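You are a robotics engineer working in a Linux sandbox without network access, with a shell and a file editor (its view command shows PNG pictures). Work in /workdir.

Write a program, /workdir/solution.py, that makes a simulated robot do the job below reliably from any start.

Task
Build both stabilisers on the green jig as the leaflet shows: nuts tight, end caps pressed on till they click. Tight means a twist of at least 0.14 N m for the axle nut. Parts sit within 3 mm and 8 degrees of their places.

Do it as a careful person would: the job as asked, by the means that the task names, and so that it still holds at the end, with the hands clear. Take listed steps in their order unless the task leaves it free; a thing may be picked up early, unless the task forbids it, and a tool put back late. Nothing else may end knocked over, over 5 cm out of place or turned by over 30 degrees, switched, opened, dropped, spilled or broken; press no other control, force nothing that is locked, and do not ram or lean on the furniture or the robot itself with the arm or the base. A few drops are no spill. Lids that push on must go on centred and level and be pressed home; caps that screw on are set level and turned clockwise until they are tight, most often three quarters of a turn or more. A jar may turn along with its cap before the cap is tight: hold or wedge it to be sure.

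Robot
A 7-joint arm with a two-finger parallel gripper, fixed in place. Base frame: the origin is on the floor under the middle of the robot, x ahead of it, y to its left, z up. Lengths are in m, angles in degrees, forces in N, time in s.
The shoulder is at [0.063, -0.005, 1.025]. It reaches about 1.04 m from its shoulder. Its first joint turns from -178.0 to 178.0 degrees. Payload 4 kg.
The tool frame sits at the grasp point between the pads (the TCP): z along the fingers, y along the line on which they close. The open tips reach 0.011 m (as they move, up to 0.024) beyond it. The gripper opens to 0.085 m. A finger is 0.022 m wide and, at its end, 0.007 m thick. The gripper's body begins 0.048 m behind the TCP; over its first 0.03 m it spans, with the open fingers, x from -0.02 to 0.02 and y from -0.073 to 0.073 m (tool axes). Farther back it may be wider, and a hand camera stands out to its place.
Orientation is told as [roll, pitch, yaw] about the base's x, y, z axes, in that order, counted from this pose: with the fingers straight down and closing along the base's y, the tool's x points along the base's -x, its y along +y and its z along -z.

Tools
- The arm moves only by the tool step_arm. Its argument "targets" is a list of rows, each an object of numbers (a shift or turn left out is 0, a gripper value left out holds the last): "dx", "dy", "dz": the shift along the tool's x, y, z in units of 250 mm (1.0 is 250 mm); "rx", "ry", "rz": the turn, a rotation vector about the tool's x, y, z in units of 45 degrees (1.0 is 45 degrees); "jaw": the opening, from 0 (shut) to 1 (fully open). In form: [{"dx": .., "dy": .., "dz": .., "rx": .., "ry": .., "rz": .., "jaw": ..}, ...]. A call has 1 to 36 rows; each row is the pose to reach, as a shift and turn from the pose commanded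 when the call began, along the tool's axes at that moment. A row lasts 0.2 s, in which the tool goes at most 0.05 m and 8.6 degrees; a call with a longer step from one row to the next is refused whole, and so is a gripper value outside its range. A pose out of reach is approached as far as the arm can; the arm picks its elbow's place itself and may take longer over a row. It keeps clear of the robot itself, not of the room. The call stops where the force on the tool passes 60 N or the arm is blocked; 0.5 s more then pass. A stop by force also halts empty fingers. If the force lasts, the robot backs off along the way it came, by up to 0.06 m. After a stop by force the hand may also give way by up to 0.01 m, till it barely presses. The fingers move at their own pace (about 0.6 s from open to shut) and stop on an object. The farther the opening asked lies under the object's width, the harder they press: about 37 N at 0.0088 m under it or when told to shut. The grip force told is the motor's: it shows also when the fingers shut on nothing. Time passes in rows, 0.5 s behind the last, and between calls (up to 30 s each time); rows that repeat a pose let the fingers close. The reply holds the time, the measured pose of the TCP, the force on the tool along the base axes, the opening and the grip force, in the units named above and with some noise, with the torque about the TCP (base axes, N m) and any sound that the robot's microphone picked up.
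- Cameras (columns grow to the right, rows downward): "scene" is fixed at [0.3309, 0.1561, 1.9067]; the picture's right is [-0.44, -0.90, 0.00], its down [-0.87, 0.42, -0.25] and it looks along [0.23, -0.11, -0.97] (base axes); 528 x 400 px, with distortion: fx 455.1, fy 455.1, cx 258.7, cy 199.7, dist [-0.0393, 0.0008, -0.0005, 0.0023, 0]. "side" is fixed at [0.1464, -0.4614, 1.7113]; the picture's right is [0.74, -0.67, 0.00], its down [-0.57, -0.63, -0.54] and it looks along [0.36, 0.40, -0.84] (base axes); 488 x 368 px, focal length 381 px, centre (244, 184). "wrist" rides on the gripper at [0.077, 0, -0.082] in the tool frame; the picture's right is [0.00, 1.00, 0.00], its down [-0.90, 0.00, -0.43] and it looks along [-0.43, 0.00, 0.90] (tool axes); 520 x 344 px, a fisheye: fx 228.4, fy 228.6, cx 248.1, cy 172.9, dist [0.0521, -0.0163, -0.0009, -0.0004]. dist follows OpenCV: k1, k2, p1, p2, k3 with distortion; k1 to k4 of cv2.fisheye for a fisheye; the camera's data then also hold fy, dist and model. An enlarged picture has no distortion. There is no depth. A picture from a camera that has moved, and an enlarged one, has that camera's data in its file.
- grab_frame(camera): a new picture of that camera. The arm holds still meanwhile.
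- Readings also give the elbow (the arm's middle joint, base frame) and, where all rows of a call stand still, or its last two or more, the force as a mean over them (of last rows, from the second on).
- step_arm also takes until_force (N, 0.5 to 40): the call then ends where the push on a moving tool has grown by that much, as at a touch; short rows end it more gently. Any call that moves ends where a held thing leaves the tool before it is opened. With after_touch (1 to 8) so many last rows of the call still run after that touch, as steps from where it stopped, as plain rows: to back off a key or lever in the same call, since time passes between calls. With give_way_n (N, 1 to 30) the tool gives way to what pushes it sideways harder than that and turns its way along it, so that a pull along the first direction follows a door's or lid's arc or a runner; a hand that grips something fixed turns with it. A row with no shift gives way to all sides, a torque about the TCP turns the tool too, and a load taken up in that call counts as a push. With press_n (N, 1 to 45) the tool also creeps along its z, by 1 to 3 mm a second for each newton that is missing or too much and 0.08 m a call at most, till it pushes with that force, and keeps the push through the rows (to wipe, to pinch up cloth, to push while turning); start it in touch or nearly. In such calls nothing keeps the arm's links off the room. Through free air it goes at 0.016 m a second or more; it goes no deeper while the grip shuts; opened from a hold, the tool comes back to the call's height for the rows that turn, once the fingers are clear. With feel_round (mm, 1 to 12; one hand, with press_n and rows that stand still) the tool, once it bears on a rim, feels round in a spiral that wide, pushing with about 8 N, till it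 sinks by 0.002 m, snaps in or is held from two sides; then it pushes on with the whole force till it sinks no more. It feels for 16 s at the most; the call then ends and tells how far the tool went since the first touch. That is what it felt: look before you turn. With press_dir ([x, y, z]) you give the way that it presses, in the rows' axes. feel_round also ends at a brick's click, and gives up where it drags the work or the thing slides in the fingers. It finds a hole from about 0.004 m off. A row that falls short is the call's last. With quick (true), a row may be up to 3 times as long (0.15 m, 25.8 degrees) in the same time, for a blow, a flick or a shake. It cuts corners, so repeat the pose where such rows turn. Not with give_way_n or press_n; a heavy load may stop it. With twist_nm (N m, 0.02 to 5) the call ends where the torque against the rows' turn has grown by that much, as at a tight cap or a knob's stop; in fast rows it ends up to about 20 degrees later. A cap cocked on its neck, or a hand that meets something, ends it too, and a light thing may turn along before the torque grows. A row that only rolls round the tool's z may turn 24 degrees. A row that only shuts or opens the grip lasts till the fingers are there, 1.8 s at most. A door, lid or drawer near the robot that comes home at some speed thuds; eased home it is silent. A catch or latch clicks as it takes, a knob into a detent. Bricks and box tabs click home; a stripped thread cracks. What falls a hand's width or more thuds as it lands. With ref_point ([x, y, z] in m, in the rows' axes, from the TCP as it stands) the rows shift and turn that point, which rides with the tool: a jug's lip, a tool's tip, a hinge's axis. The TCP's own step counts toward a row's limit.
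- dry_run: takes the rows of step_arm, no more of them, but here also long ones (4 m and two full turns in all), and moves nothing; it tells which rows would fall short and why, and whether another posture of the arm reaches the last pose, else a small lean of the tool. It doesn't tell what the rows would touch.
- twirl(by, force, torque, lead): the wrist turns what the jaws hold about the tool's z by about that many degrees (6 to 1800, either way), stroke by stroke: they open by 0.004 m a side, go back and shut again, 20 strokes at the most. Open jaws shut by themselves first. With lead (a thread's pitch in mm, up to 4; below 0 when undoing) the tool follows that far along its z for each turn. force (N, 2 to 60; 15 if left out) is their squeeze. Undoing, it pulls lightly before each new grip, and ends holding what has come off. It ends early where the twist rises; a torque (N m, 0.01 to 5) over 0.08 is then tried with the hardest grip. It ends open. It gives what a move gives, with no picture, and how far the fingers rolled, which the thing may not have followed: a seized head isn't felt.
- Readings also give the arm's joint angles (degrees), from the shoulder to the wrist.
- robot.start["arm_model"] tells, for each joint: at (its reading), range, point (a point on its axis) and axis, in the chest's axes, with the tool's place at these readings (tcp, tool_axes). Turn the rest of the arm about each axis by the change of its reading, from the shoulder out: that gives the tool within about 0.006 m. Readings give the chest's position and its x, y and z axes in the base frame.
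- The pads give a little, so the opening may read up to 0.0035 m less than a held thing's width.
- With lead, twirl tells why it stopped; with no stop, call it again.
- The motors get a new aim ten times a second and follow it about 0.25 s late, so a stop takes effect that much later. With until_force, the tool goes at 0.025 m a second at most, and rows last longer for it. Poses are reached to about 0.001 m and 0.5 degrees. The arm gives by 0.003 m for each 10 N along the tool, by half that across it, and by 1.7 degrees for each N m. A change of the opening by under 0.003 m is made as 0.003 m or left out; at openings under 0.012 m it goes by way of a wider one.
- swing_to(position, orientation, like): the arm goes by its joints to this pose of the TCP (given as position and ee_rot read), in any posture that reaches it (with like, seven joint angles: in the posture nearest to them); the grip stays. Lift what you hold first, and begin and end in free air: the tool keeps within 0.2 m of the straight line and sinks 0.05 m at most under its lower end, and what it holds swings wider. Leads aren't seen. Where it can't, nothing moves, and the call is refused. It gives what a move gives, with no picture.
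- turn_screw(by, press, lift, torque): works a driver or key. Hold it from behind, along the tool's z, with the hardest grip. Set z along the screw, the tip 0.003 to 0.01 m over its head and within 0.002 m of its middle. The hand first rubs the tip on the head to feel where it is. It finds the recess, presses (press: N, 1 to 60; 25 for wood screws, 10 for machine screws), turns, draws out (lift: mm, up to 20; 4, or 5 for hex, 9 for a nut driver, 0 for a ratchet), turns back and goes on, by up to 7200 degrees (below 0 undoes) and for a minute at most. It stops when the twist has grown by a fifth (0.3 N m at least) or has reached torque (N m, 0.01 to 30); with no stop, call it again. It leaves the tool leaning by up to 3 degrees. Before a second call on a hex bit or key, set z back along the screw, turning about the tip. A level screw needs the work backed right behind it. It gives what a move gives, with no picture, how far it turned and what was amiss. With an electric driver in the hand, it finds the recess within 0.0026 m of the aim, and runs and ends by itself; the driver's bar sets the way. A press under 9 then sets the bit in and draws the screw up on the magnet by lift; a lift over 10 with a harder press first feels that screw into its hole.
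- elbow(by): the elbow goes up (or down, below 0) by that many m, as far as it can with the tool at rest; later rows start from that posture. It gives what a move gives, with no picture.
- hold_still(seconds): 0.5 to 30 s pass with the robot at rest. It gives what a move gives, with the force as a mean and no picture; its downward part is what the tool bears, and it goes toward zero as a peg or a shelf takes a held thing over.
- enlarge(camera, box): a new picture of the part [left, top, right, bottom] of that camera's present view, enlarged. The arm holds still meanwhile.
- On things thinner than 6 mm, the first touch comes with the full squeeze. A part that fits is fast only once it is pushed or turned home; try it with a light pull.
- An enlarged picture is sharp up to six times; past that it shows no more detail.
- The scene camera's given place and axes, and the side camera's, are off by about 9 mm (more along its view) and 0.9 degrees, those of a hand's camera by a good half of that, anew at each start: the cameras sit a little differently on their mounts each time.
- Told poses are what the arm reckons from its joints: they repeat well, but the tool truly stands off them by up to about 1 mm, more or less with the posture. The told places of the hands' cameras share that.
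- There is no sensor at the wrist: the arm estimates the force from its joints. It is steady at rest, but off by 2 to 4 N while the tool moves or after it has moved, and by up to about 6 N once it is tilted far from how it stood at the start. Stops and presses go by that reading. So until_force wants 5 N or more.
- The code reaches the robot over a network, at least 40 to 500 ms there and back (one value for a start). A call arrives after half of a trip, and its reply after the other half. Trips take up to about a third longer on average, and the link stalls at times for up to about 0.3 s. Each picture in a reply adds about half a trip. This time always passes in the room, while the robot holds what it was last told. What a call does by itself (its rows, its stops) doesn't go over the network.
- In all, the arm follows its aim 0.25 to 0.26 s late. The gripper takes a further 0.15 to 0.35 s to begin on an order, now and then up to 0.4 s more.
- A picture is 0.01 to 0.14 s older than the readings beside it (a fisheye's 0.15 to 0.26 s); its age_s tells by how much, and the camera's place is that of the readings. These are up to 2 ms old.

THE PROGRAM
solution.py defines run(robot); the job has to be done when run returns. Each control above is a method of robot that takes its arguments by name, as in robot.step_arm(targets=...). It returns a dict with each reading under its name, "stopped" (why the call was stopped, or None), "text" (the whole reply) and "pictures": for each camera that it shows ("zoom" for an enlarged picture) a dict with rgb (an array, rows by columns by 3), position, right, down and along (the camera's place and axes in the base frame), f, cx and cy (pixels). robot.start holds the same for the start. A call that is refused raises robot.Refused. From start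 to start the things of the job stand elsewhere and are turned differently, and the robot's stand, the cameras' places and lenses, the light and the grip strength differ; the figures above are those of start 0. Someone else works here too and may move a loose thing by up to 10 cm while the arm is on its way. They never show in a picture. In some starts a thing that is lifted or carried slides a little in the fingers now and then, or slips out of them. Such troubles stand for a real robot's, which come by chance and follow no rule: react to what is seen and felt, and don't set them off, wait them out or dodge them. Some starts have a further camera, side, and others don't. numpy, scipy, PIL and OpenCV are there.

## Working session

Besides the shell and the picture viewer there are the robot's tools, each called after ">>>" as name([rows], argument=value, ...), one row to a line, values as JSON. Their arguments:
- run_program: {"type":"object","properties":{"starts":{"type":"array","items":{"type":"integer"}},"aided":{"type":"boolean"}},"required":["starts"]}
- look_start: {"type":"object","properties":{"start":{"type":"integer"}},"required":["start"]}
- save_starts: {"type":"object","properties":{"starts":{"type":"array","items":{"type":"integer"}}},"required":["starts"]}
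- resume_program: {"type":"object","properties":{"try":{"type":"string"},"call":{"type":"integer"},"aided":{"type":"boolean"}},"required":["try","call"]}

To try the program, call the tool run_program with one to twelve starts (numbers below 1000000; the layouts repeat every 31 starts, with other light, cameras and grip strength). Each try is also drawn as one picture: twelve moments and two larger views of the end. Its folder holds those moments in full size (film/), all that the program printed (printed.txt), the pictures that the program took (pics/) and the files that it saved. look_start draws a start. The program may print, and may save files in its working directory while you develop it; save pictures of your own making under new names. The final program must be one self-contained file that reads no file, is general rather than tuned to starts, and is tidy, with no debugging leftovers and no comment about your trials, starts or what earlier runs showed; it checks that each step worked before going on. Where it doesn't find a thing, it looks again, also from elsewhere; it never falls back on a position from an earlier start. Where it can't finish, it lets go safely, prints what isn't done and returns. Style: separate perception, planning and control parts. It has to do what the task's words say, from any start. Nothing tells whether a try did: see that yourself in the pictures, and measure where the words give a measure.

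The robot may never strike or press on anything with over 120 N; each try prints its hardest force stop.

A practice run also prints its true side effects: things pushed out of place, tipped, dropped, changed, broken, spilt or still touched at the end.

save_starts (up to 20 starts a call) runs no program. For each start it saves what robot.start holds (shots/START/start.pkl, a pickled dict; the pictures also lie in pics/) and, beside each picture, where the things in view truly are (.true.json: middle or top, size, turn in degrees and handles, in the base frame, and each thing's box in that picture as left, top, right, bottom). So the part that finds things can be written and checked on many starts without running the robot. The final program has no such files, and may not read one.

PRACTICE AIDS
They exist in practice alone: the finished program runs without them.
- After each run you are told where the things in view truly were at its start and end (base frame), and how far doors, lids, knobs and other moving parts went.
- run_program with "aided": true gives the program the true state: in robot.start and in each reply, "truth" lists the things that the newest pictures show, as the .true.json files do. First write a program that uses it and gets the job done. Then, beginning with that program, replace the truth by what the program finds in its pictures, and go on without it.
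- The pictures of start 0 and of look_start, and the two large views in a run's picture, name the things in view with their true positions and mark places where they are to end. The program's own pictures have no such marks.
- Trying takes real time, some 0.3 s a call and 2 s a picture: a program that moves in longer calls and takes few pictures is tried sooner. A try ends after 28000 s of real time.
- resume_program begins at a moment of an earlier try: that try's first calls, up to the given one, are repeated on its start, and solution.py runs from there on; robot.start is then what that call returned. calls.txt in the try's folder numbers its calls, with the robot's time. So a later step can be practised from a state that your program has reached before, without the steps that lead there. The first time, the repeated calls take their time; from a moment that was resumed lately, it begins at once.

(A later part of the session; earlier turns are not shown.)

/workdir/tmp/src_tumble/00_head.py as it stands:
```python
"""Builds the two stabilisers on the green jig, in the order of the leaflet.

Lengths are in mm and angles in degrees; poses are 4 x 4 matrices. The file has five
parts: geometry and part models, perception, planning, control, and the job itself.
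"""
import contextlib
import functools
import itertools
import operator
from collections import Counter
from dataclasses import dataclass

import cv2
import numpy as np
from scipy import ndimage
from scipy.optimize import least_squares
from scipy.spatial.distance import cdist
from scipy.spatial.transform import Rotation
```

```bash
cd /workdir && cat src/00_head.py src/20_models.py src/30_fit.py
```

```text
"""Builds the two stabilisers on the green jig, in the order of the leaflet.

The hand camera finds the jig and is calibrated on its sockets. It then finds the loose parts
by fitting their models to its pictures. Each part is measured again from close by, picked
up, measured in the fingers, put on, and looked at on the jig before the next one is begun.

Lengths are in mm and angles in degrees; poses are 4 x 4 matrices. The file goes from geometry
and models through perception, planning and control to the job itself.
"""
import contextlib
import functools
import itertools
import operator
from collections import Counter
from dataclasses import dataclass

import cv2
import numpy as np
from scipy import ndimage
from scipy.optimize import least_squares
from scipy.spatial.distance import cdist
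from scipy.spatial.transform import Rotation



# ======================================================================================
# Models of the parts, the jig, the kit boards and the hand
# ======================================================================================

SIDEWAYS = frame([[0, 0, 1], [1, 0, 0], [0, 1, 0]], (0, 0, 0))  # draws a (y, z) section out along x
POINTING_DOWN = turn("y", 180)
FULL_OPENING = 85.0

PLATE_HEIGHT = 22.0
SOCKET_HEIGHT = 7.5
SOCKETS = [(-72.0, -48.0), (72.0, -48.0)]
STATION_NAMES = ["left", "right"]
POST_OFFSET = 130.0
POST_HEIGHT = 121.0
PIN_TOP = 134.0
BOARD_HEIGHT = 12.0
TIP_HEIGHT = 89.0  # of a bolt in its socket
BRACKET_RISE = 60.3
THREAD_LEAD = 1.5
SNUG_TORQUES = (0.2, 0.18, 0.16)  # N m; the lesser ones are for a grip that slips on the nut
FINAL_TORQUE = 0.4  # N m; the wrist's estimate is rough, so this lies well above what counts as tight


@dataclass(eq=False)
class Kind:
    """A kind of part. Its frame has z along the bolt, from the face that goes down."""
    name: str
    shape: Shape
    colours: tuple
    width: float  # between the pads
    grip: tuple  # the ends (y, z) of the line that the pads should cover
    leans: tuple  # the least and the greatest lean of the hand with which it can be fitted
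    period: int = 0  # the turn about z after which it looks the same; 0 if it is round
    reversible: bool = False

    @property
    def height(self):
        return self.shape.high[2]

    @property
    def is_small(self):
        return self.shape.radius < 30

    @property
    def steadiness(self):
        """The tilt from which it safely rocks back to standing."""
        return 0.45 * heading((self.height / 2, self.shape.high[0]))


def _wheel():
    rim = tube(44.9, 0, 24.6, bore=40.8)
    tyre = Round((52.9, 0), (57.5, 6.3), (57.5, 18.3), (52.9, 24.6), bore=44.9)
    return Shape([tube(16, 0, 37, bore=7.5), rim, tyre], step=1.5)


def _bracket():
    start, foot, knee, end, rise, thickness, mitre = -16.1, 31.7, 93.3, 149.5, BRACKET_RISE, 3.9, 1.6
    under = [(start, 0), (foot, 0), (knee, rise), (end, rise)]
    over = [(y - mitre * (y in (foot, knee)), z + thickness) for y, z in under]
    lengths = [Prism([under[i], under[i + 1], over[i + 1], over[i]], -15, 15, SIDEWAYS) for i in range(3)]
    return Shape(lengths, [tube(5.6, 0, thickness), tube(5.9, rise, rise + thickness, y=POST_OFFSET)], step=1.5)


def _bolt():
    return Shape([hexagon(17, 0, 6.1), tube(11.5, 6.1, 8.1), Round((4.9, 8.1), (4.9, 86.7), (4, 88))])


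def _cap():
    body = Round((9, 0), (9, 11.7), (7.7, 15.2), (7.1, 15.9), (4.2, 17.5), (1, 17.9))
    return Shape([body], [tube(5.3, 0, 14.4)], step=0.7)


def _ring(radius, bore, height):
    return Shape([tube(radius, 0, height, bore=bore)], step=0.7)


STEEL = ("steel", "white")
BOLT = Kind("bolt", _bolt(), STEEL, 9.8, ((0, 33), (0, 61)), (0, 0), period=60)
BUSH = Kind("bush", _ring(6.95, 5.3, 38), ("brass",), 13.9, ((0, 18), (0, 38)), (-35, 10), reversible=True)
WHEEL = Kind("wheel", _wheel(), STEEL + ("black",), 32.0, ((0, 24), (0, 37)), (-40, 10))
WASHER = Kind("washer", _ring(12, 5.4, 2.5), STEEL, 24.0, ((0, -3), (0, 5.5)), (-30, 10), reversible=True)
SPACER = Kind("spacer", _ring(9.5, 5.4, 12), ("blue",), 19.0, ((0, 2), (0, 12)), (-35, 10), reversible=True)
BRACKET = Kind("bracket", _bracket(), ("black", "steel"), 30.0, ((58, 28.5), (72, 42)), (-30, -10), period=360)
NUT = Kind("nut", Shape([hexagon(17.05, 0, 10)], [tube(5.25, 0, 10)], step=0.7), STEEL, 17.0,
           ((0, 2), (0, 10)), (-30, 10), period=60, reversible=True)
CAP = Kind("cap", _cap(), ("red",), 18.0, ((0, 3), (0, 12)), (-20, 10))

# The leaflet's steps, each with the height of the part's seat above the jig's plate.
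STEPS = [(BOLT, TIP_HEIGHT - BOLT.height), (BUSH, 9.1), (WHEEL, 9.1), (WASHER, 47.1), (SPACER, 49.6),
         (BRACKET, 61.6), (WASHER, 65.6), (NUT, 68.1), (CAP, 80.0)]

# The jig's frame lies in the middle of the plate's top, with y from the sockets to the posts.
SOCKET = Shape([tube(17, 0, SOCKET_HEIGHT)], [hexagon(17.75, 0, SOCKET_HEIGHT)])
JIG = Shape([box((-140, 140), (-100, 100), (-PLATE_HEIGHT, 0)),
             *(tube(17, 0, SOCKET_HEIGHT, x, y) for x, y in SOCKETS),
             *(tube(11, 0, POST_HEIGHT, x, y + POST_OFFSET) for x, y in SOCKETS),
             *(tube(4.5, POST_HEIGHT, PIN_TOP, x, y + POST_OFFSET) for x, y in SOCKETS)], step=5)
BOLT_HEAD = Shape([hexagon(17, 0, 6.1), tube(11.6, 6.1, 8.1)])
BOLT_TIP = Shape([Round((4.9, -8), (4.9, -1.3), (4, 0))], step=0.4)


@functools.cache
def board_shape(side):
    """A kit board with its rests and pegs. The left one (side -1) mirrors the right one."""
    def block(x, y, half_x, half_y, height):
        return box((side * x - half_x, side * x + half_x), (y - half_y, y + half_y), (0, height))

    return Shape([box((-165, 165), (-80, 80), (-BOARD_HEIGHT, 0)), tube(14.3, 0, 6, side * 10, 45, bore=10.5),
                  tube(4, 0, 14, side * 12), *(tube(3.5, 0, 6, side * x, -50) for x in (-90, -40, 12)),
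                  block(-40, 0, 2.8, 15, 9), block(-40, 50, 2.8, 15, 9),
                  block(-135, -45, 10, 12, 12), block(-135, 58, 10, 6, 72)], step=2.5)


def tip_reach(opening):
    """How far the finger tips stand beyond the TCP; they swing on 57 mm links."""
    return np.sqrt(57.15 ** 2 - (opening / 2 - 4.9) ** 2) - 32.8


@functools.cache
def finger_shape(narrow, wide):
    """The room, in the tool's frame, that the fingers sweep between two openings."""
    tip, inner, outer = tip_reach(narrow), narrow / 2, wide / 2
    return Shape([solid for side in (-1, 1) for solid in (
        box((-11, 11), (side * inner, side * (outer + 7)), (tip - 38, tip)),
        box((-13.5, 13.5), (side * (inner + 7), side * (outer + 14.5)), (tip - 48, tip - 6.5)))], step=2, spacing=3)


@functools.cache
def hand_shape(opening):
    """The hand behind the fingers: knuckles, body and camera."""
    knuckle, back = opening / 2 + 30, tip_reach(opening) - 48
    section = [(-75, -90), (75, -90), (75, -60), (knuckle, back), (-knuckle, back), (-75, -60)]
    gap = box((-30, 30), (-opening / 2 - 12, opening / 2 + 12), (-48, 0))
    return Shape([Prism(section, -20, 20, SIDEWAYS), tube(45, -320, -72), box((-62, 112), (-22, 22), (-175, -72))],
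                 [gap], step=4, spacing=8)

# ======================================================================================
# Perception: fitting models to pictures
# ======================================================================================

class View:
    """An undistorted picture with the pose of its camera (x right, y down, z ahead)."""

    def __init__(self, rgb, pose, focal, centre, tool=None, screens=()):
        self.rgb, self.pose, self.focal, self.centre = rgb, pose, focal, np.array(centre, float)
        self.tool = tool
        self.screens = list(screens)  # (shape, pose) of things that block the sight
        self.smooth = cv2.GaussianBlur(rgb.astype(np.float32), (0, 0), 0.9)
        self._fields = {}

    @property
    def eye(self):
        return self.pose[:3, 3]

    def project(self, points):
        local = (np.asarray(points, float) - self.eye) @ self.pose[:3, :3]
        return self.centre + self.focal * local[..., :2] / np.maximum(local[..., 2:], 1.0)

    def drawn(self, pose, points, tangents):
        """Pixels and normals of the edge points of a shape that has this pose."""
        pixels = self.project(placed(pose, points))
        ahead = unit(self.project(placed(pose, points + 0.1 * tangents)) - pixels)
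        return pixels, ahead @ [[0, -1], [1, 0]]

    def rays(self, pixels):
        flat = (np.asarray(pixels, float) - self.centre) / self.focal
        return np.concatenate([flat, np.ones_like(flat[..., :1])], axis=-1) @ self.pose[:3, :3].T

    def on_plane(self, pixels, point, normal=UP):
        """Where the pixels' rays meet the plane through the point."""
        rays = self.rays(pixels)
        return self.eye + rays * (((point - self.eye) @ normal) / (rays @ normal))[..., None]

    def shows(self, pixels, margin=3):
        return np.all((pixels >= margin) & (pixels <= np.array(self.rgb.shape[1::-1]) - 1 - margin), axis=-1)

    def pixel_size(self, point):
        return max((point - self.eye) @ self.pose[:3, 2], 1.0) / self.focal

    def blocked(self, points):
        hidden = np.zeros(len(points), bool)
        for shape, pose in self.screens:
            back = inverse(pose)
            hidden |= shape.hides(placed(back, points), placed(back, self.eye))
        return hidden

    def colours(self, pixels):
        pixels = pixels.astype(np.float32)
        return cv2.remap(self.smooth, pixels[..., 0], pixels[..., 1], cv2.INTER_LINEAR,
                         borderMode=cv2.BORDER_REPLICATE)

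    def masks(self):
        """The pixels of each colour, judged mostly by the ratios of their channels."""
        red, green, blue = np.moveaxis(np.log(self.smooth + 8), -1, 0)
        redness, blueness, brightness = red - green, blue - green, self.smooth.mean(-1)
        grey = (np.abs(redness + 0.03) < 0.14) & (np.abs(blueness - 0.03) < 0.17)
        brass = (redness > 0.29) & (blueness < np.minimum(-0.3, -0.5 * redness))
        bore = (brightness < 36) & (redness > 0.04) & (blueness < 0)
        return {"steel": grey & (brightness >= 60), "white": grey & (brightness >= 145),
                "wood": (np.abs(redness - 0.2) < 0.13) & (np.abs(blueness + 0.35) < 0.22),
                "black": (np.abs(blueness - 0.1) < 0.25) & (brightness < np.where(np.abs(redness) < 0.17, 60, 42)),
                "green": (2 * redness + blueness < -0.27) & (np.maximum(redness, blueness) < 0.07),
                "blue": (blueness > 0.22) & (redness < 0.1) & (brightness > 25),
                "red": (redness > 0.4) & (blueness > -0.25 * redness) & (brightness > 25),
                "brass": brass | bore}

    def brush(self, size, point):
        """A square of pixels that is this wide at the point."""
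        return np.ones((int(size / self.pixel_size(point)) | 1,) * 2, np.uint8)

    def silhouette(self, shape, pose):
        pixels = self.project(placed(pose, shape.hull))
        mask = np.zeros(self.rgb.shape[:2], np.uint8)
        mask[tuple(np.round(pixels[self.shows(pixels, 0)]).astype(int).T[::-1])] = 1
        if not mask.any():
            return mask
        return cv2.morphologyEx(mask, cv2.MORPH_CLOSE, self.brush(2 * shape.spacing, placed(pose, shape.middle)))

    def edge_field(self, scale):
        """Edge directions of the picture shrunk by scale, as the cosine and sine of twice the
        normal's angle, each times a weight that nears one on every clear edge."""
        if scale not in self._fields:
            small = cv2.resize(self.rgb.astype(np.float32), None, fx=1 / scale, fy=1 / scale,
                               interpolation=cv2.INTER_AREA)
            small = cv2.GaussianBlur(small, (0, 0), 0.7)
            gx, gy = (cv2.Sobel(small, cv2.CV_32F, *order, scale=1 / 8) for order in ((1, 0), (0, 1)))
            xx, yy, xy = (gx * gx).sum(2), (gy * gy).sum(2), (gx * gy).sum(2)
            floor = 30 + 0.15 * cv2.dilate(xx + yy, np.ones((3, 3)))
            self._fields[scale] = np.dstack([xx - yy, 2 * xy]) / (xx + yy + floor)[..., None]
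        return self._fields[scale]


def doubled(normals):
    """Unit normals in the form that the edge field has."""
    return np.c_[normals[:, 0] ** 2 - normals[:, 1] ** 2, 2 * normals.prod(1)].astype(np.float32)


class Outline:
    """The edges of a shape that a view should show."""

    def __init__(self, view, shape, pose, screened=True, step=None):
        step = step or shape.step
        points, tangents = shape.visible_edges(placed(inverse(pose), view.eye), step)
        world = placed(pose, points)
        pixels = view.project(world)
        spread = pixels * view.pixel_size(placed(pose, shape.middle)) / step
        weights = 1 / np.maximum(1 - cdist(spread, spread) / 1.3, 0).sum(1)  # edges that coincide count once
        seen = view.shows(pixels) & ~view.blocked(world) if screened else slice(None)
        self.view, self.total = view, weights.sum()
        self.points, self.tangents, self.weights = points[seen], tangents[seen], weights[seen]

    def drawn(self, pose):
        return self.view.drawn(pose, self.points, self.tangents)

    def measure(self, pose, reach):
        """Look up to reach pixels to each side of every edge point for an edge of the picture.
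        Gives the pixels found, the normals, how far off they lie and how clear they are."""
        pixels, normals = self.drawn(pose)
        steps = np.arange(-reach - 2, reach + 3)
        line = pixels[:, None] + steps[:, None] * normals[:, None]
        sideways = (normals @ [[0, -1], [1, 0]])[:, None]
        left, right = self.view.colours(line - sideways), self.view.colours(line + sideways)
        middle = (left + right + self.view.colours(line)) / 3
        across = norm(middle[:, 2:] - middle[:, :-2], axis=-1) / 2
        lengthwise = norm(right - left, axis=-1)[:, 2:-2] / 2
        before, peak, after = across[:, :-2], across[:, 1:-1], across[:, 2:]
        clarity = np.clip((peak ** 2 - 6 * lengthwise ** 2) / (peak ** 2 + 9), 0, 1)
        clarity *= (peak >= before) & (peak >= after)
        merit = clarity * np.sqrt(peak) * np.exp(-(steps[2:-2] / reach) ** 2)
        best = np.arange(len(pixels)), merit.argmax(1)
        bend = np.minimum(before[best] - 2 * peak[best] + after[best], -1e-6)
        offsets = best[1] - reach + np.clip((before[best] - after[best]) / (2 * bend), -0.5, 0.5)
        return pixels + offsets[:, None] * normals, normals, offsets, clarity[best]


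def support(outlines, pose):
    """The share of the outlines that the pictures bear out, with all directions counting alike."""
    borne, expected = np.zeros((2, 2)), 1e-3 * np.eye(2)
    for outline in (outline for outline in outlines if len(outline.points)):
        _, normals, offsets, clarity = outline.measure(pose, 3)
        borne += normals.T * outline.weights * clarity * np.exp(-(offsets / 1.8) ** 4) @ normals
        expected += normals.T * outline.weights @ normals * max(1, 0.35 * outline.total / outline.weights.sum())
    return np.sqrt(max(np.linalg.det(borne), 0) / np.linalg.det(expected))


def slide(views, shape, pose, reach, grain, plane=LEVEL):
    """Slide the shape by up to reach, along the plane's two directions, to where its outline best
    matches the pictures at a coarseness of grain. Gives the match (at most one) and that pose."""
    steps = np.arange(-np.ceil(reach / grain), np.ceil(reach / grain) + 1) * grain
    offsets = np.stack(np.meshgrid(steps, steps), axis=-1).reshape(-1, 2) @ plane
    match, expected = np.zeros(len(offsets)), 1.0
    for view in views:
        outline = Outline(view, shape, pose, screened=False, step=max(shape.step, 1.5 * grain, shape.radius / 30))
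        size = view.pixel_size(placed(pose, shape.middle))
        pixels, normals = outline.drawn(pose)
        expected += max(outline.weights[view.shows(pixels)].sum(), 0.5 * outline.total / len(views))
        near = view.shows(pixels, -reach / size)
        if not near.any():
            continue
        scale = max(1, int(round(grain / size)))
        local = ((placed(pose, outline.points[near]) - view.eye) @ view.pose[:3, :3]).astype(np.float32)
        moves = (offsets @ view.pose[:3, :3]).astype(np.float32)
        x, y, z = (np.add.outer(moves[:, axis], local[:, axis]) for axis in range(3))
        zoom = np.float32(view.focal / scale) / np.maximum(z, 1)
        left, top = ((view.centre + 0.5) / scale - 0.5).astype(np.float32)
        field = cv2.remap(view.edge_field(scale), left + x * zoom, top + y * zoom, cv2.INTER_LINEAR)
        template = (doubled(normals) * outline.weights[:, None])[near].astype(np.float32)
        match += field.reshape(len(offsets), -1) @ template.ravel()
    return match.max() / expected, shift(*offsets[match.argmax()]) @ pose


def refine(views, shape, pose, slack, axes=np.eye(3), reach=1.2):
    """Fit the shape's pose to the edges in the views, from up to reach away. Slack tells how
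    freely it may shift along and turn about the axes. Gives the share of its edges that the
    pictures bear out, and the pose."""
    pivot = frame(axes, placed(pose, shape.middle))
    rest, slack = inverse(pivot) @ pose, np.maximum(slack, 1e-4)
    size = np.mean([view.pixel_size(pivot[:3, 3]) for view in views])

    def posed(values):
        return pivot @ small_motion(values) @ rest

    values, outlines = np.zeros(6), []
    for count, share in enumerate((1, 1, 0.7, 0.5, 0.35, 0.25, 0, 0)):
        pixels = max(2, int(round(share * reach / size)))
        if count % 3 == 0:
            outlines = [Outline(view, shape, posed(values)) for view in views]
            outlines = [outline for outline in outlines if len(outline.points) >= 8]
            if not outlines:
                return 0.0, pose
        current, nudged = posed(values), [posed(values + 0.01 * axis) for axis in np.eye(6)]
        rows, errors = [np.diag(1 / slack)], [-values / slack]
        for outline in outlines:
            _, normals, offsets, clarity = outline.measure(current, pixels)
            drawn = outline.view.project(np.array([placed(p, outline.points) for p in (current, *nudged)]))
            weights = np.sqrt(clarity * outline.weights) / (1 + (offsets / (0.6 * pixels)) ** 2) / (0.5 * pixels)
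            rows.append(((drawn[1:] - drawn[0]) * normals).sum(-1).T / 0.01 * weights[:, None])
            errors.append(offsets * weights)
        values = values + np.linalg.lstsq(np.vstack(rows), np.concatenate(errors), rcond=None)[0]
    return support(outlines, posed(values)), posed(values)


def turned_to_head(views, pose, turns=range(-30, 30)):
    """The bolt's pose, turned to match the corners of its head that show beneath the flange."""
    def evidence(candidate):
        total, count = 0.0, 5
        for view in views:
            eye = placed(inverse(candidate), view.eye)
            points, tangents = BOLT_HEAD.solids[0].edges(eye, 0.25)
            seen = ~BOLT_HEAD.hides(points, eye)
            pixels, normals = view.drawn(candidate, points[seen], tangents[seen])
            for step in (-1, 0, 1):
                at = (pixels + step * normals).T[::-1]
                field = [ndimage.map_coordinates(view.edge_field(1)[..., k], at, order=1) for k in (0, 1)]
                total += (np.transpose(field) * doubled(normals)).sum()
            count += len(pixels)
        return total / np.sqrt(count)

    return max((pose @ turn("z", angle) for angle in turns), key=evidence)
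```

```bash
cd /workdir && cat src/40_scene.py src/44_find.py
```

```text
# ======================================================================================
# Perception: what is known of the scene
# ======================================================================================

@dataclass(eq=False)
class Part:
    kind: Kind
    pose: np.ndarray
    score: float = 1.0  # how well the pictures bear it out

    @property
    def middle(self):
        return placed(self.pose, self.kind.shape.middle)

    def coincides_with(self, other):
        return other.kind is self.kind and norm(other.middle - self.middle) < 0.8 * self.kind.width


@dataclass
class Station:
    """One of the jig's two places."""
    name: str
    socket: np.ndarray
    tip: np.ndarray  # the top of its bolt
    served: bool = False  # whether the next part has been brought, so that it may be on already

    def seat(self, height):
        return raised(self.tip, height - TIP_HEIGHT)


class Scene:
    """What is known of the bench and the things on it."""

    def __init__(self):
        self.jig = None
        self.stations = []
        self.boards = []  # (shape, pose)
        self.spots = []  # where a part might be set down
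        self.clutter = []  # where things lie that have no model
        self.loose = []
        self.fitted = []
        self.phantoms = []  # parts that a closer look did not bear out

    @property
    def bench(self):
        return self.jig[2, 3] - PLATE_HEIGHT

    @property
    def parts(self):
        return self.loose + self.fitted

    def missing(self):
        """How many parts of each kind are not accounted for."""
        return Counter(kind for kind, _ in STEPS * len(SOCKETS)) - Counter(part.kind for part in self.parts)

    def ground(self):
        """The height map without any parts."""
        return self.terrain(*self.parts)

    def terrain(self, *without):
        """The height map of all that is known, but for these parts."""
        parts = [(part.kind.shape, part.pose) for part in self.parts if part not in without]
        bodies = [(JIG, self.jig)] + self.boards + parts
        return Terrain(self.jig, np.vstack([placed(pose, shape.hull) for shape, pose in bodies]))
# ======================================================================================
# Perception: finding things
# ======================================================================================

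SURE, DOUBTFUL = 0.6, 0.36  # scores of a fit above which it is trusted and below which it is not used
score_of = operator.attrgetter("score")


def disc(size):
    return cv2.getStructuringElement(cv2.MORPH_ELLIPSE, (int(size) | 1,) * 2)


def find_jig(view):
    """The jig's pose, first from the size of a green patch and then from its edges, or None."""
    mask = view.masks["green"].astype(np.uint8)
    mask = cv2.morphologyEx(mask, cv2.MORPH_OPEN, np.ones((3, 3), np.uint8))
    best, found = 0.4, None
    for contour in cv2.findContours(mask, cv2.RETR_EXTERNAL, cv2.CHAIN_APPROX_NONE)[0]:
        size = int(np.sqrt(cv2.contourArea(contour)) / 4)
        if size < 12:
            continue
        patch = cv2.morphologyEx(cv2.fillPoly(np.zeros_like(mask), [contour], 1), cv2.MORPH_OPEN, disc(size))
        if not patch.any():
            continue
        flat = view.on_plane(np.argwhere(patch)[:, ::-1], view.eye - UP) - view.eye
        centre, sides, angle = cv2.minAreaRect(flat[:, :2].astype(np.float32))
        depth = np.sqrt(np.prod((JIG.high - JIG.low)[:2]) / np.prod(sides))
        yaw = angle + 90 * (sides[1] > sides[0])
        guesses = [shift(*(view.eye + depth * scale * np.r_[centre, -1])) @ turn("z", yaw + half + extra)
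                   for scale in (0.97, 1, 1.03, 1.06, 1.09) for half in (0, 180) for extra in (-3, 0, 3)]
        pose = max((slide([view], JIG, guess, 30, 3) for guess in guesses), key=first)[1]
        share, pose = refine([view], JIG, pose, (20, 20, 20, 0, 0, 5), reach=6)
        if share > best:
            best, found = share, pose
    return found


def find_board(views, jig, side):
    """The kit board on this side of the jig, as its shape and pose, or None."""
    shape, middle = board_shape(side), jig @ shift(side * 330, -110, BOARD_HEIGHT - PLATE_HEIGHT)
    views = [view for view in views if view.shows(view.project(placed(middle, shape.hull))).mean() > 0.05]
    guesses = [slide(views, shape, middle @ turn("z", yaw), 70, 2.5) for yaw in np.arange(-18, 18.1, 1.5)]
    fits = [refine(views, shape, pose, (9, 9, 0, 0, 0, 3), reach=3) for _, pose in sorted(guesses, key=first)[-4:]]
    share, pose = max(fits, key=first)
    return (shape, pose) if share > 0.15 else None


@functools.cache
def resting_poses(kind, upright):
    """The ways that a part may rest on the origin, either upright or not. Each comes once for
    every point along the part's spine; these points are given too."""
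    def spread(tilts, yaws, spins=(0,)):
        return [turn("z", yaw) @ turn("y", tilt) @ turn("z", spin)
                for tilt, yaw, spin in itertools.product(tilts, yaws, spins)]

    spine = [kind.shape.middle]
    if kind is BRACKET:
        spine = [(0, y, np.interp(y, (32, 93), (2, 62))) for y in range(-6, 140, 8)]
        rests = [(0, 0)] if upright else [(0, -10), (0, -19), (0, -28), (0, 10), (90, 0), (-90, 0), (180, -28)]
        turns = [turn("z", yaw) @ turn("y", roll) @ turn("x", pitch)
                 for yaw in range(0, 360, 3) for roll, pitch in rests]
    elif kind is BOLT:
        spine = [(0, 0, z) for z in range(8, 88, 7)]
        turns = spread([0], [0]) if upright else spread([7, 14, 22, 30, 40, 50, 60, 72, 85, 95], range(0, 360, 4))
    elif kind is WHEEL:
        spine = [(0, 0, 30)]
        turns = spread([0], [0]) + spread([10], range(0, 360, 60)) if upright else spread([22, 164], range(0, 360, 30))
    elif upright:
        turns = spread([0, 180] if kind is CAP else [0], [0], range(0, kind.period or 1, 12))
    elif kind is CAP:
        turns = spread([90, 104], range(0, 360, 15)) + spread([30, 150], range(0, 360, 30))
    else:
        spins = range(0, kind.period or 1, 30)
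        turns = spread([90], range(0, 180, 15)) + spread([25, 55], range(0, 360, 30), spins)
    poses = []
    for pose in turns:
        points = placed(pose, kind.shape.hull)
        lowest = points[:, 2].min()
        poses.append(shift(*-points[points[:, 2] < lowest + 1, :2].mean(0), -lowest) @ pose)
    return np.repeat(poses, len(spine), axis=0), np.vstack([placed(pose, spine) for pose in poses])


class Search:
    """Looks for parts in one view: patches of their colour suggest them, and their edges decide."""

    def __init__(self, view, ground, bench):
        self.view, self.ground, self.bench = view, ground, bench
        self.middle = view.on_plane(np.array(view.rgb.shape[1::-1]) / 2, bench * UP)
        self.explained = np.zeros(view.rgb.shape[:2], np.uint8)
        self._patches = {}

    def explain(self, part):
        """No other part is sought where this one shows."""
        view, shape = self.view, part.kind.shape
        for solid in shape.solids:
            pixels = view.project(placed(part.pose, solid.edges(1e4 * UP, 3)[0]))
            cv2.fillConvexPoly(self.explained, cv2.convexHull(np.round(pixels).astype(np.int32)), 1)

    def patches(self, colour):
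        """The mask of the patches too wide for a part, and the thickest pixels of the others."""
        if colour not in self._patches:
            mask, cell = self.view.masks[colour], 1.5
            scale = self.view.pixel_size(self.middle) / cell
            small = cv2.resize(mask.astype(np.uint8), None, fx=scale, fy=scale, interpolation=cv2.INTER_AREA)
            wide = cv2.morphologyEx(cv2.morphologyEx(small, cv2.MORPH_CLOSE, disc(3)), cv2.MORPH_OPEN, disc(44 / cell))
            filled = cv2.morphologyEx(small & ~wide, cv2.MORPH_CLOSE, disc(13 / cell))
            heat = cv2.GaussianBlur(filled.astype(np.float32), (0, 0), 5 / cell, borderType=cv2.BORDER_CONSTANT)
            peaks = (heat >= cv2.dilate(heat, disc(15 / cell))) & (heat > 0.3)
            seeds = (cv2.connectedComponentsWithStats(peaks.astype(np.uint8))[3][1:] + 0.5) / scale - 0.5
            self._patches[colour] = cv2.resize(wide, mask.shape[::-1]) > 0, seeds[self.view.shows(seeds)]
        return self._patches[colour]

    def is_open(self, seed):
        return not self.explained[int(seed[1]), int(seed[0])]

    def seeds(self, kind):
        seeds = []
        for colour in STEEL if kind.colours[0] in STEEL else kind.colours[:1]:
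            seeds += [seed for seed in self.patches(colour)[1] if self.is_open(seed) and
                      all(norm(seed - other) * self.view.pixel_size(self.middle) > 3 for other in seeds)]
        return seeds

    def likeness(self, kind, pose):
        """How well the part's silhouette and the patch of its colours cover each other."""
        view = self.view
        inside = view.silhouette(kind.shape, pose)
        around = cv2.dilate(inside, view.brush(7, pose[:3, 3])) > inside
        coloured = np.any([view.masks[colour] for colour in kind.colours], axis=0)
        spill = (around & coloured & ~self.patches(kind.colours[0])[0] & (self.explained == 0)).sum()
        share = (inside & coloured).sum() / (inside.sum() + 0.5 * spill + 1)
        return share ** 0.6 if kind is BUSH else share  # much of a bush mirrors the wood

    def guesses(self, kind, seed, upright):
        """The resting poses at the seed that cover the most of the part's colours."""
        view, shape = self.view, kind.shape
        poses, marks = resting_poses(kind, upright)
        feet = np.array([view.on_plane(seed, marks + (self.bench + level) * UP) - marks
                         for level in (PLATE_HEIGHT, BOARD_HEIGHT, 0)])
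        misfits = [np.abs(self.ground.heights(foot, 2 if kind is WASHER else -5) - foot[:, 2]) // 2 for foot in feet]
        poses = poses.copy()
        poses[:, :3, 3] += feet[np.argmin(misfits, axis=0), np.arange(len(poses))]
        chosen = np.linspace(0, len(shape.points) - 1, 150).astype(int)
        turns = poses[:, :3, :3].transpose(0, 2, 1)
        pixels = view.project(shape.points[chosen] @ turns + poses[:, None, :3, 3]).astype(np.float32)
        facing = np.maximum(-(turns @ unit(view.rays(seed))) @ shape.normals[chosen].T, 0)
        coloured = np.any([view.masks[colour] for colour in kind.colours], axis=0)
        worth = np.where(self.patches(kind.colours[0])[0], 0, 2 * coloured - 1).astype(np.float32)
        cover = (facing * cv2.remap(worth, pixels[..., 0], pixels[..., 1], cv2.INTER_NEAREST)).sum(1)
        return poses[np.argsort(-cover)[:12 if upright else 60]]

    def fitted(self, kind, guess, upright):
        view, shape = self.view, kind.shape
        tilt, depth = 8 * (kind is WHEEL or not upright), shape.radius / 25
        share, pose = refine([view], shape, guess, (3, 3, depth, tilt, tilt, 8), reach=1 + depth)
        shown = view.shows(view.project(placed(pose, shape.points))).mean()
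        return Part(kind, pose, share * np.sqrt(self.likeness(kind, pose) * shown))

    def candidates(self, kind, upright):
        """(part, seed) pairs for the open patches that may be such a part."""
        grain = 0.6 + kind.shape.radius / 90
        for seed in self.seeds(kind):
            matches = [slide([self.view], kind.shape, guess, 7, grain) for guess in self.guesses(kind, seed, upright)]
            for match, pose in sorted(matches, key=first)[-1 if upright else -3:]:
                if match > 0.2:
                    yield self.fitted(kind, pose, upright), seed


def find_parts(views, scene, wanted=None):
    """The parts that the views show besides the known ones; wanted tells how many of each kind at most."""
    ground = scene.ground()
    searches = [Search(view, ground, scene.bench) for view in views]
    for search, part in itertools.product(searches, scene.parts):
        search.explain(part)
    wanted, found, pool = Counter(wanted or scene.missing()), [], []
    large, small = [WHEEL, BRACKET], [BOLT, BUSH, WASHER, SPACER, NUT, CAP]
    for kinds, upright, least in [(large, True, 0.45), (small, True, 0.45), (large + small, False, 0.3)]:
        pool += [(part, search, seed) for kind in kinds if wanted[kind] for search in searches
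                 for part, seed in search.candidates(kind, upright)]
        for part, search, seed in sorted(pool, key=lambda entry: -entry[0].score):
            doubt = 0.1 * max(sum(map(part.coincides_with, scene.phantoms)) - 1, 0)
            if (part.score > least + doubt and wanted[part.kind] and search.is_open(seed)
                    and not any(map(part.coincides_with, scene.parts + found))):
                found.append(part)
                wanted[part.kind] -= 1
                for other in searches:
                    other.explain(part)
    return found


def pinpoint(views, part):
    """The part fitted afresh to views from several sides, scored by the view that agrees least."""
    kind, shape = part.kind, part.kind.shape
    grain = 0.5 + shape.radius / 80

    def matched(pose, heights):
        return max((slide(views, shape, raised(pose, z), 7 + 0.4 * abs(z), grain) for z in heights), key=first)

    def turned(pose, axis, angles):
        pivot = shift(*placed(pose, shape.middle)) @ turn("z", heading(pose[:3, 2]))
        return [pivot @ turn(axis, angle) @ inverse(pivot) @ pose for angle in angles]

    def polished(pose, slack):
        pose = refine(views, shape, turned_to_head(views, pose) if kind is BOLT else pose, slack, reach=1.5 * grain)[1]
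        # The arm's reckoning differs a little between the views, so each may shift the part by itself.
        return Part(kind, pose, min(refine([view], shape, pose, (0.3, 0.3, 0, 0, 0, 0))[0] for view in views))

    def fitted(pose):
        pose = refine(views, shape, pose, (3, 3, 3, 8, 8, 8), reach=3 * grain)[1]
        if np.radians(tilt_of(pose)) * shape.radius < 1.1:
            return polished(levelled(pose), (2, 2, 2, 0, 0, 4))
        return polished(pose, (2, 2, 2, 4, 4, 4))

    def best(guesses):
        return max(map(fitted, guesses), key=score_of)

    def leading(matches):
        return [pose for _, pose in sorted(matches, key=first)[-6:]]

    flips = turned(part.pose, "y", (0, 180) if kind is CAP else (0,))
    guesses = [matched(pose, range(-24, 43, 3))[1] for pose in flips]
    if tilt_of(part.pose) > 3:
        angles = np.arange(-7, 8) * min(150 / shape.radius, 6)
        headed = leading(matched(pose, [0]) for pose in turned(guesses[0], "z", angles))[-1]
        guesses += leading(matched(pose, range(-12, 13, 3)) for pose in turned(headed, "y", angles))
    fits = [best(guesses)]
    if fits[0].score < SURE:
        fits.append(polished(part.pose, (2, 2, 0, 0, 0, 4)))
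        if kind.is_small:
            rests = [shift(*(part.middle - middle)) @ pose
                     for upright in (True, False) for pose, middle in zip(*resting_poses(kind, upright))]
            fits.append(best([fits[0].pose] + leading(matched(pose, range(-6, 7, 3)) for pose in rests)))
    return max(fits, key=score_of)


def find_held(view, kind, expected):
    """The part in the fingers, where it may have slid or swivelled from its expected pose.
    One view tells a swivel poorly, so a fit counts for less the more of it it needs."""
    shape, axes = kind.shape, view.tool[:3, :3]
    pads = frame(axes, placed(expected, (0, *np.mean(kind.grip, axis=0))))
    step, grain, reach = min(150 / shape.radius, 8), 0.5 + shape.radius / 80, min(shape.radius, 45)
    sideways = unit(np.cross(axes[:, 1], UP))
    plane = np.array([sideways * 7 / reach, np.cross(axes[:, 1], sideways)])

    def matched(swivel):
        pose = pads @ turn("y", swivel) @ inverse(pads) @ expected
        spins = (0, 15, 30, -15) if kind is NUT else (0,)
        return max((slide([view], shape, pose @ turn("z", spin), reach, grain, plane) for spin in spins), key=first)

    def fitted(pose):
        share, pose = refine([view], shape, pose, (2, 0.5, 2, 0.5, 2, 0.5), axes, 2 * grain)
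        return Part(kind, pose, share)

    def merit(fit):
        swivel, travel = angle_between(fit.pose[:3, 2], expected[:3, 2]), fit.middle - placed(expected, shape.middle)
        return fit.score - min(swivel / 70 + norm(travel) / 90, 0.17)

    swivelled = sorted(map(matched, np.arange(-(40 // step), 40 // step + 1) * step), key=first)[-4:]
    return max(map(fitted, [expected, matched(0)[1]] + [pose for _, pose in swivelled]), key=merit)


def find_on_bolt(view, kind, seat, top):
    """The part as it best fits the view anywhere from its seat up to this far above it."""
    spins = range(0, 60, 10) if kind is NUT else (0,)
    grain = 0.4 + kind.shape.radius / 100
    pose = max((slide([view], kind.shape, raised(seat, z) @ turn("z", spin), 1, grain)
                for z in np.arange(-1, top, 1.5 * grain) for spin in spins), key=first)[1]
    return Part(kind, *refine([view], kind.shape, pose, (0.3, 0.3, 2, 2, 2, 4))[::-1])


def coverage(views, colours, points, size):
    """For each point, the greatest share that these colours have of a square round it in any view."""
    shares = np.zeros(len(points))
    for view in views:
        side = len(view.brush(size, view.on_plane(view.centre, points[0])))
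        mask = np.any([view.masks[colour] for colour in colours], axis=0)
        share, pixels = cv2.blur(mask.astype(np.float32), (side, side)), view.project(points)
        shown = view.shows(pixels, side / 3)
        shares[shown] = np.maximum(shares[shown], share[tuple(pixels[shown].astype(int).T[::-1])])
    return shares


def chart(views, jig):
    """Places on the bench with nothing but wood round them, and places taken up by strange things."""
    def grid(step, height):
        return placed(jig, list(itertools.product(range(-640, 641, step), range(-220, 161, step), [height])))

    spots, clutter = grid(20, -PLATE_HEIGHT), grid(8, 0)
    return (spots[coverage(views, ("wood",), spots, 90) > 0.85],
            clutter[coverage(views, ("wood", "green", "steel", "black"), clutter, 40) < 0.5])
```

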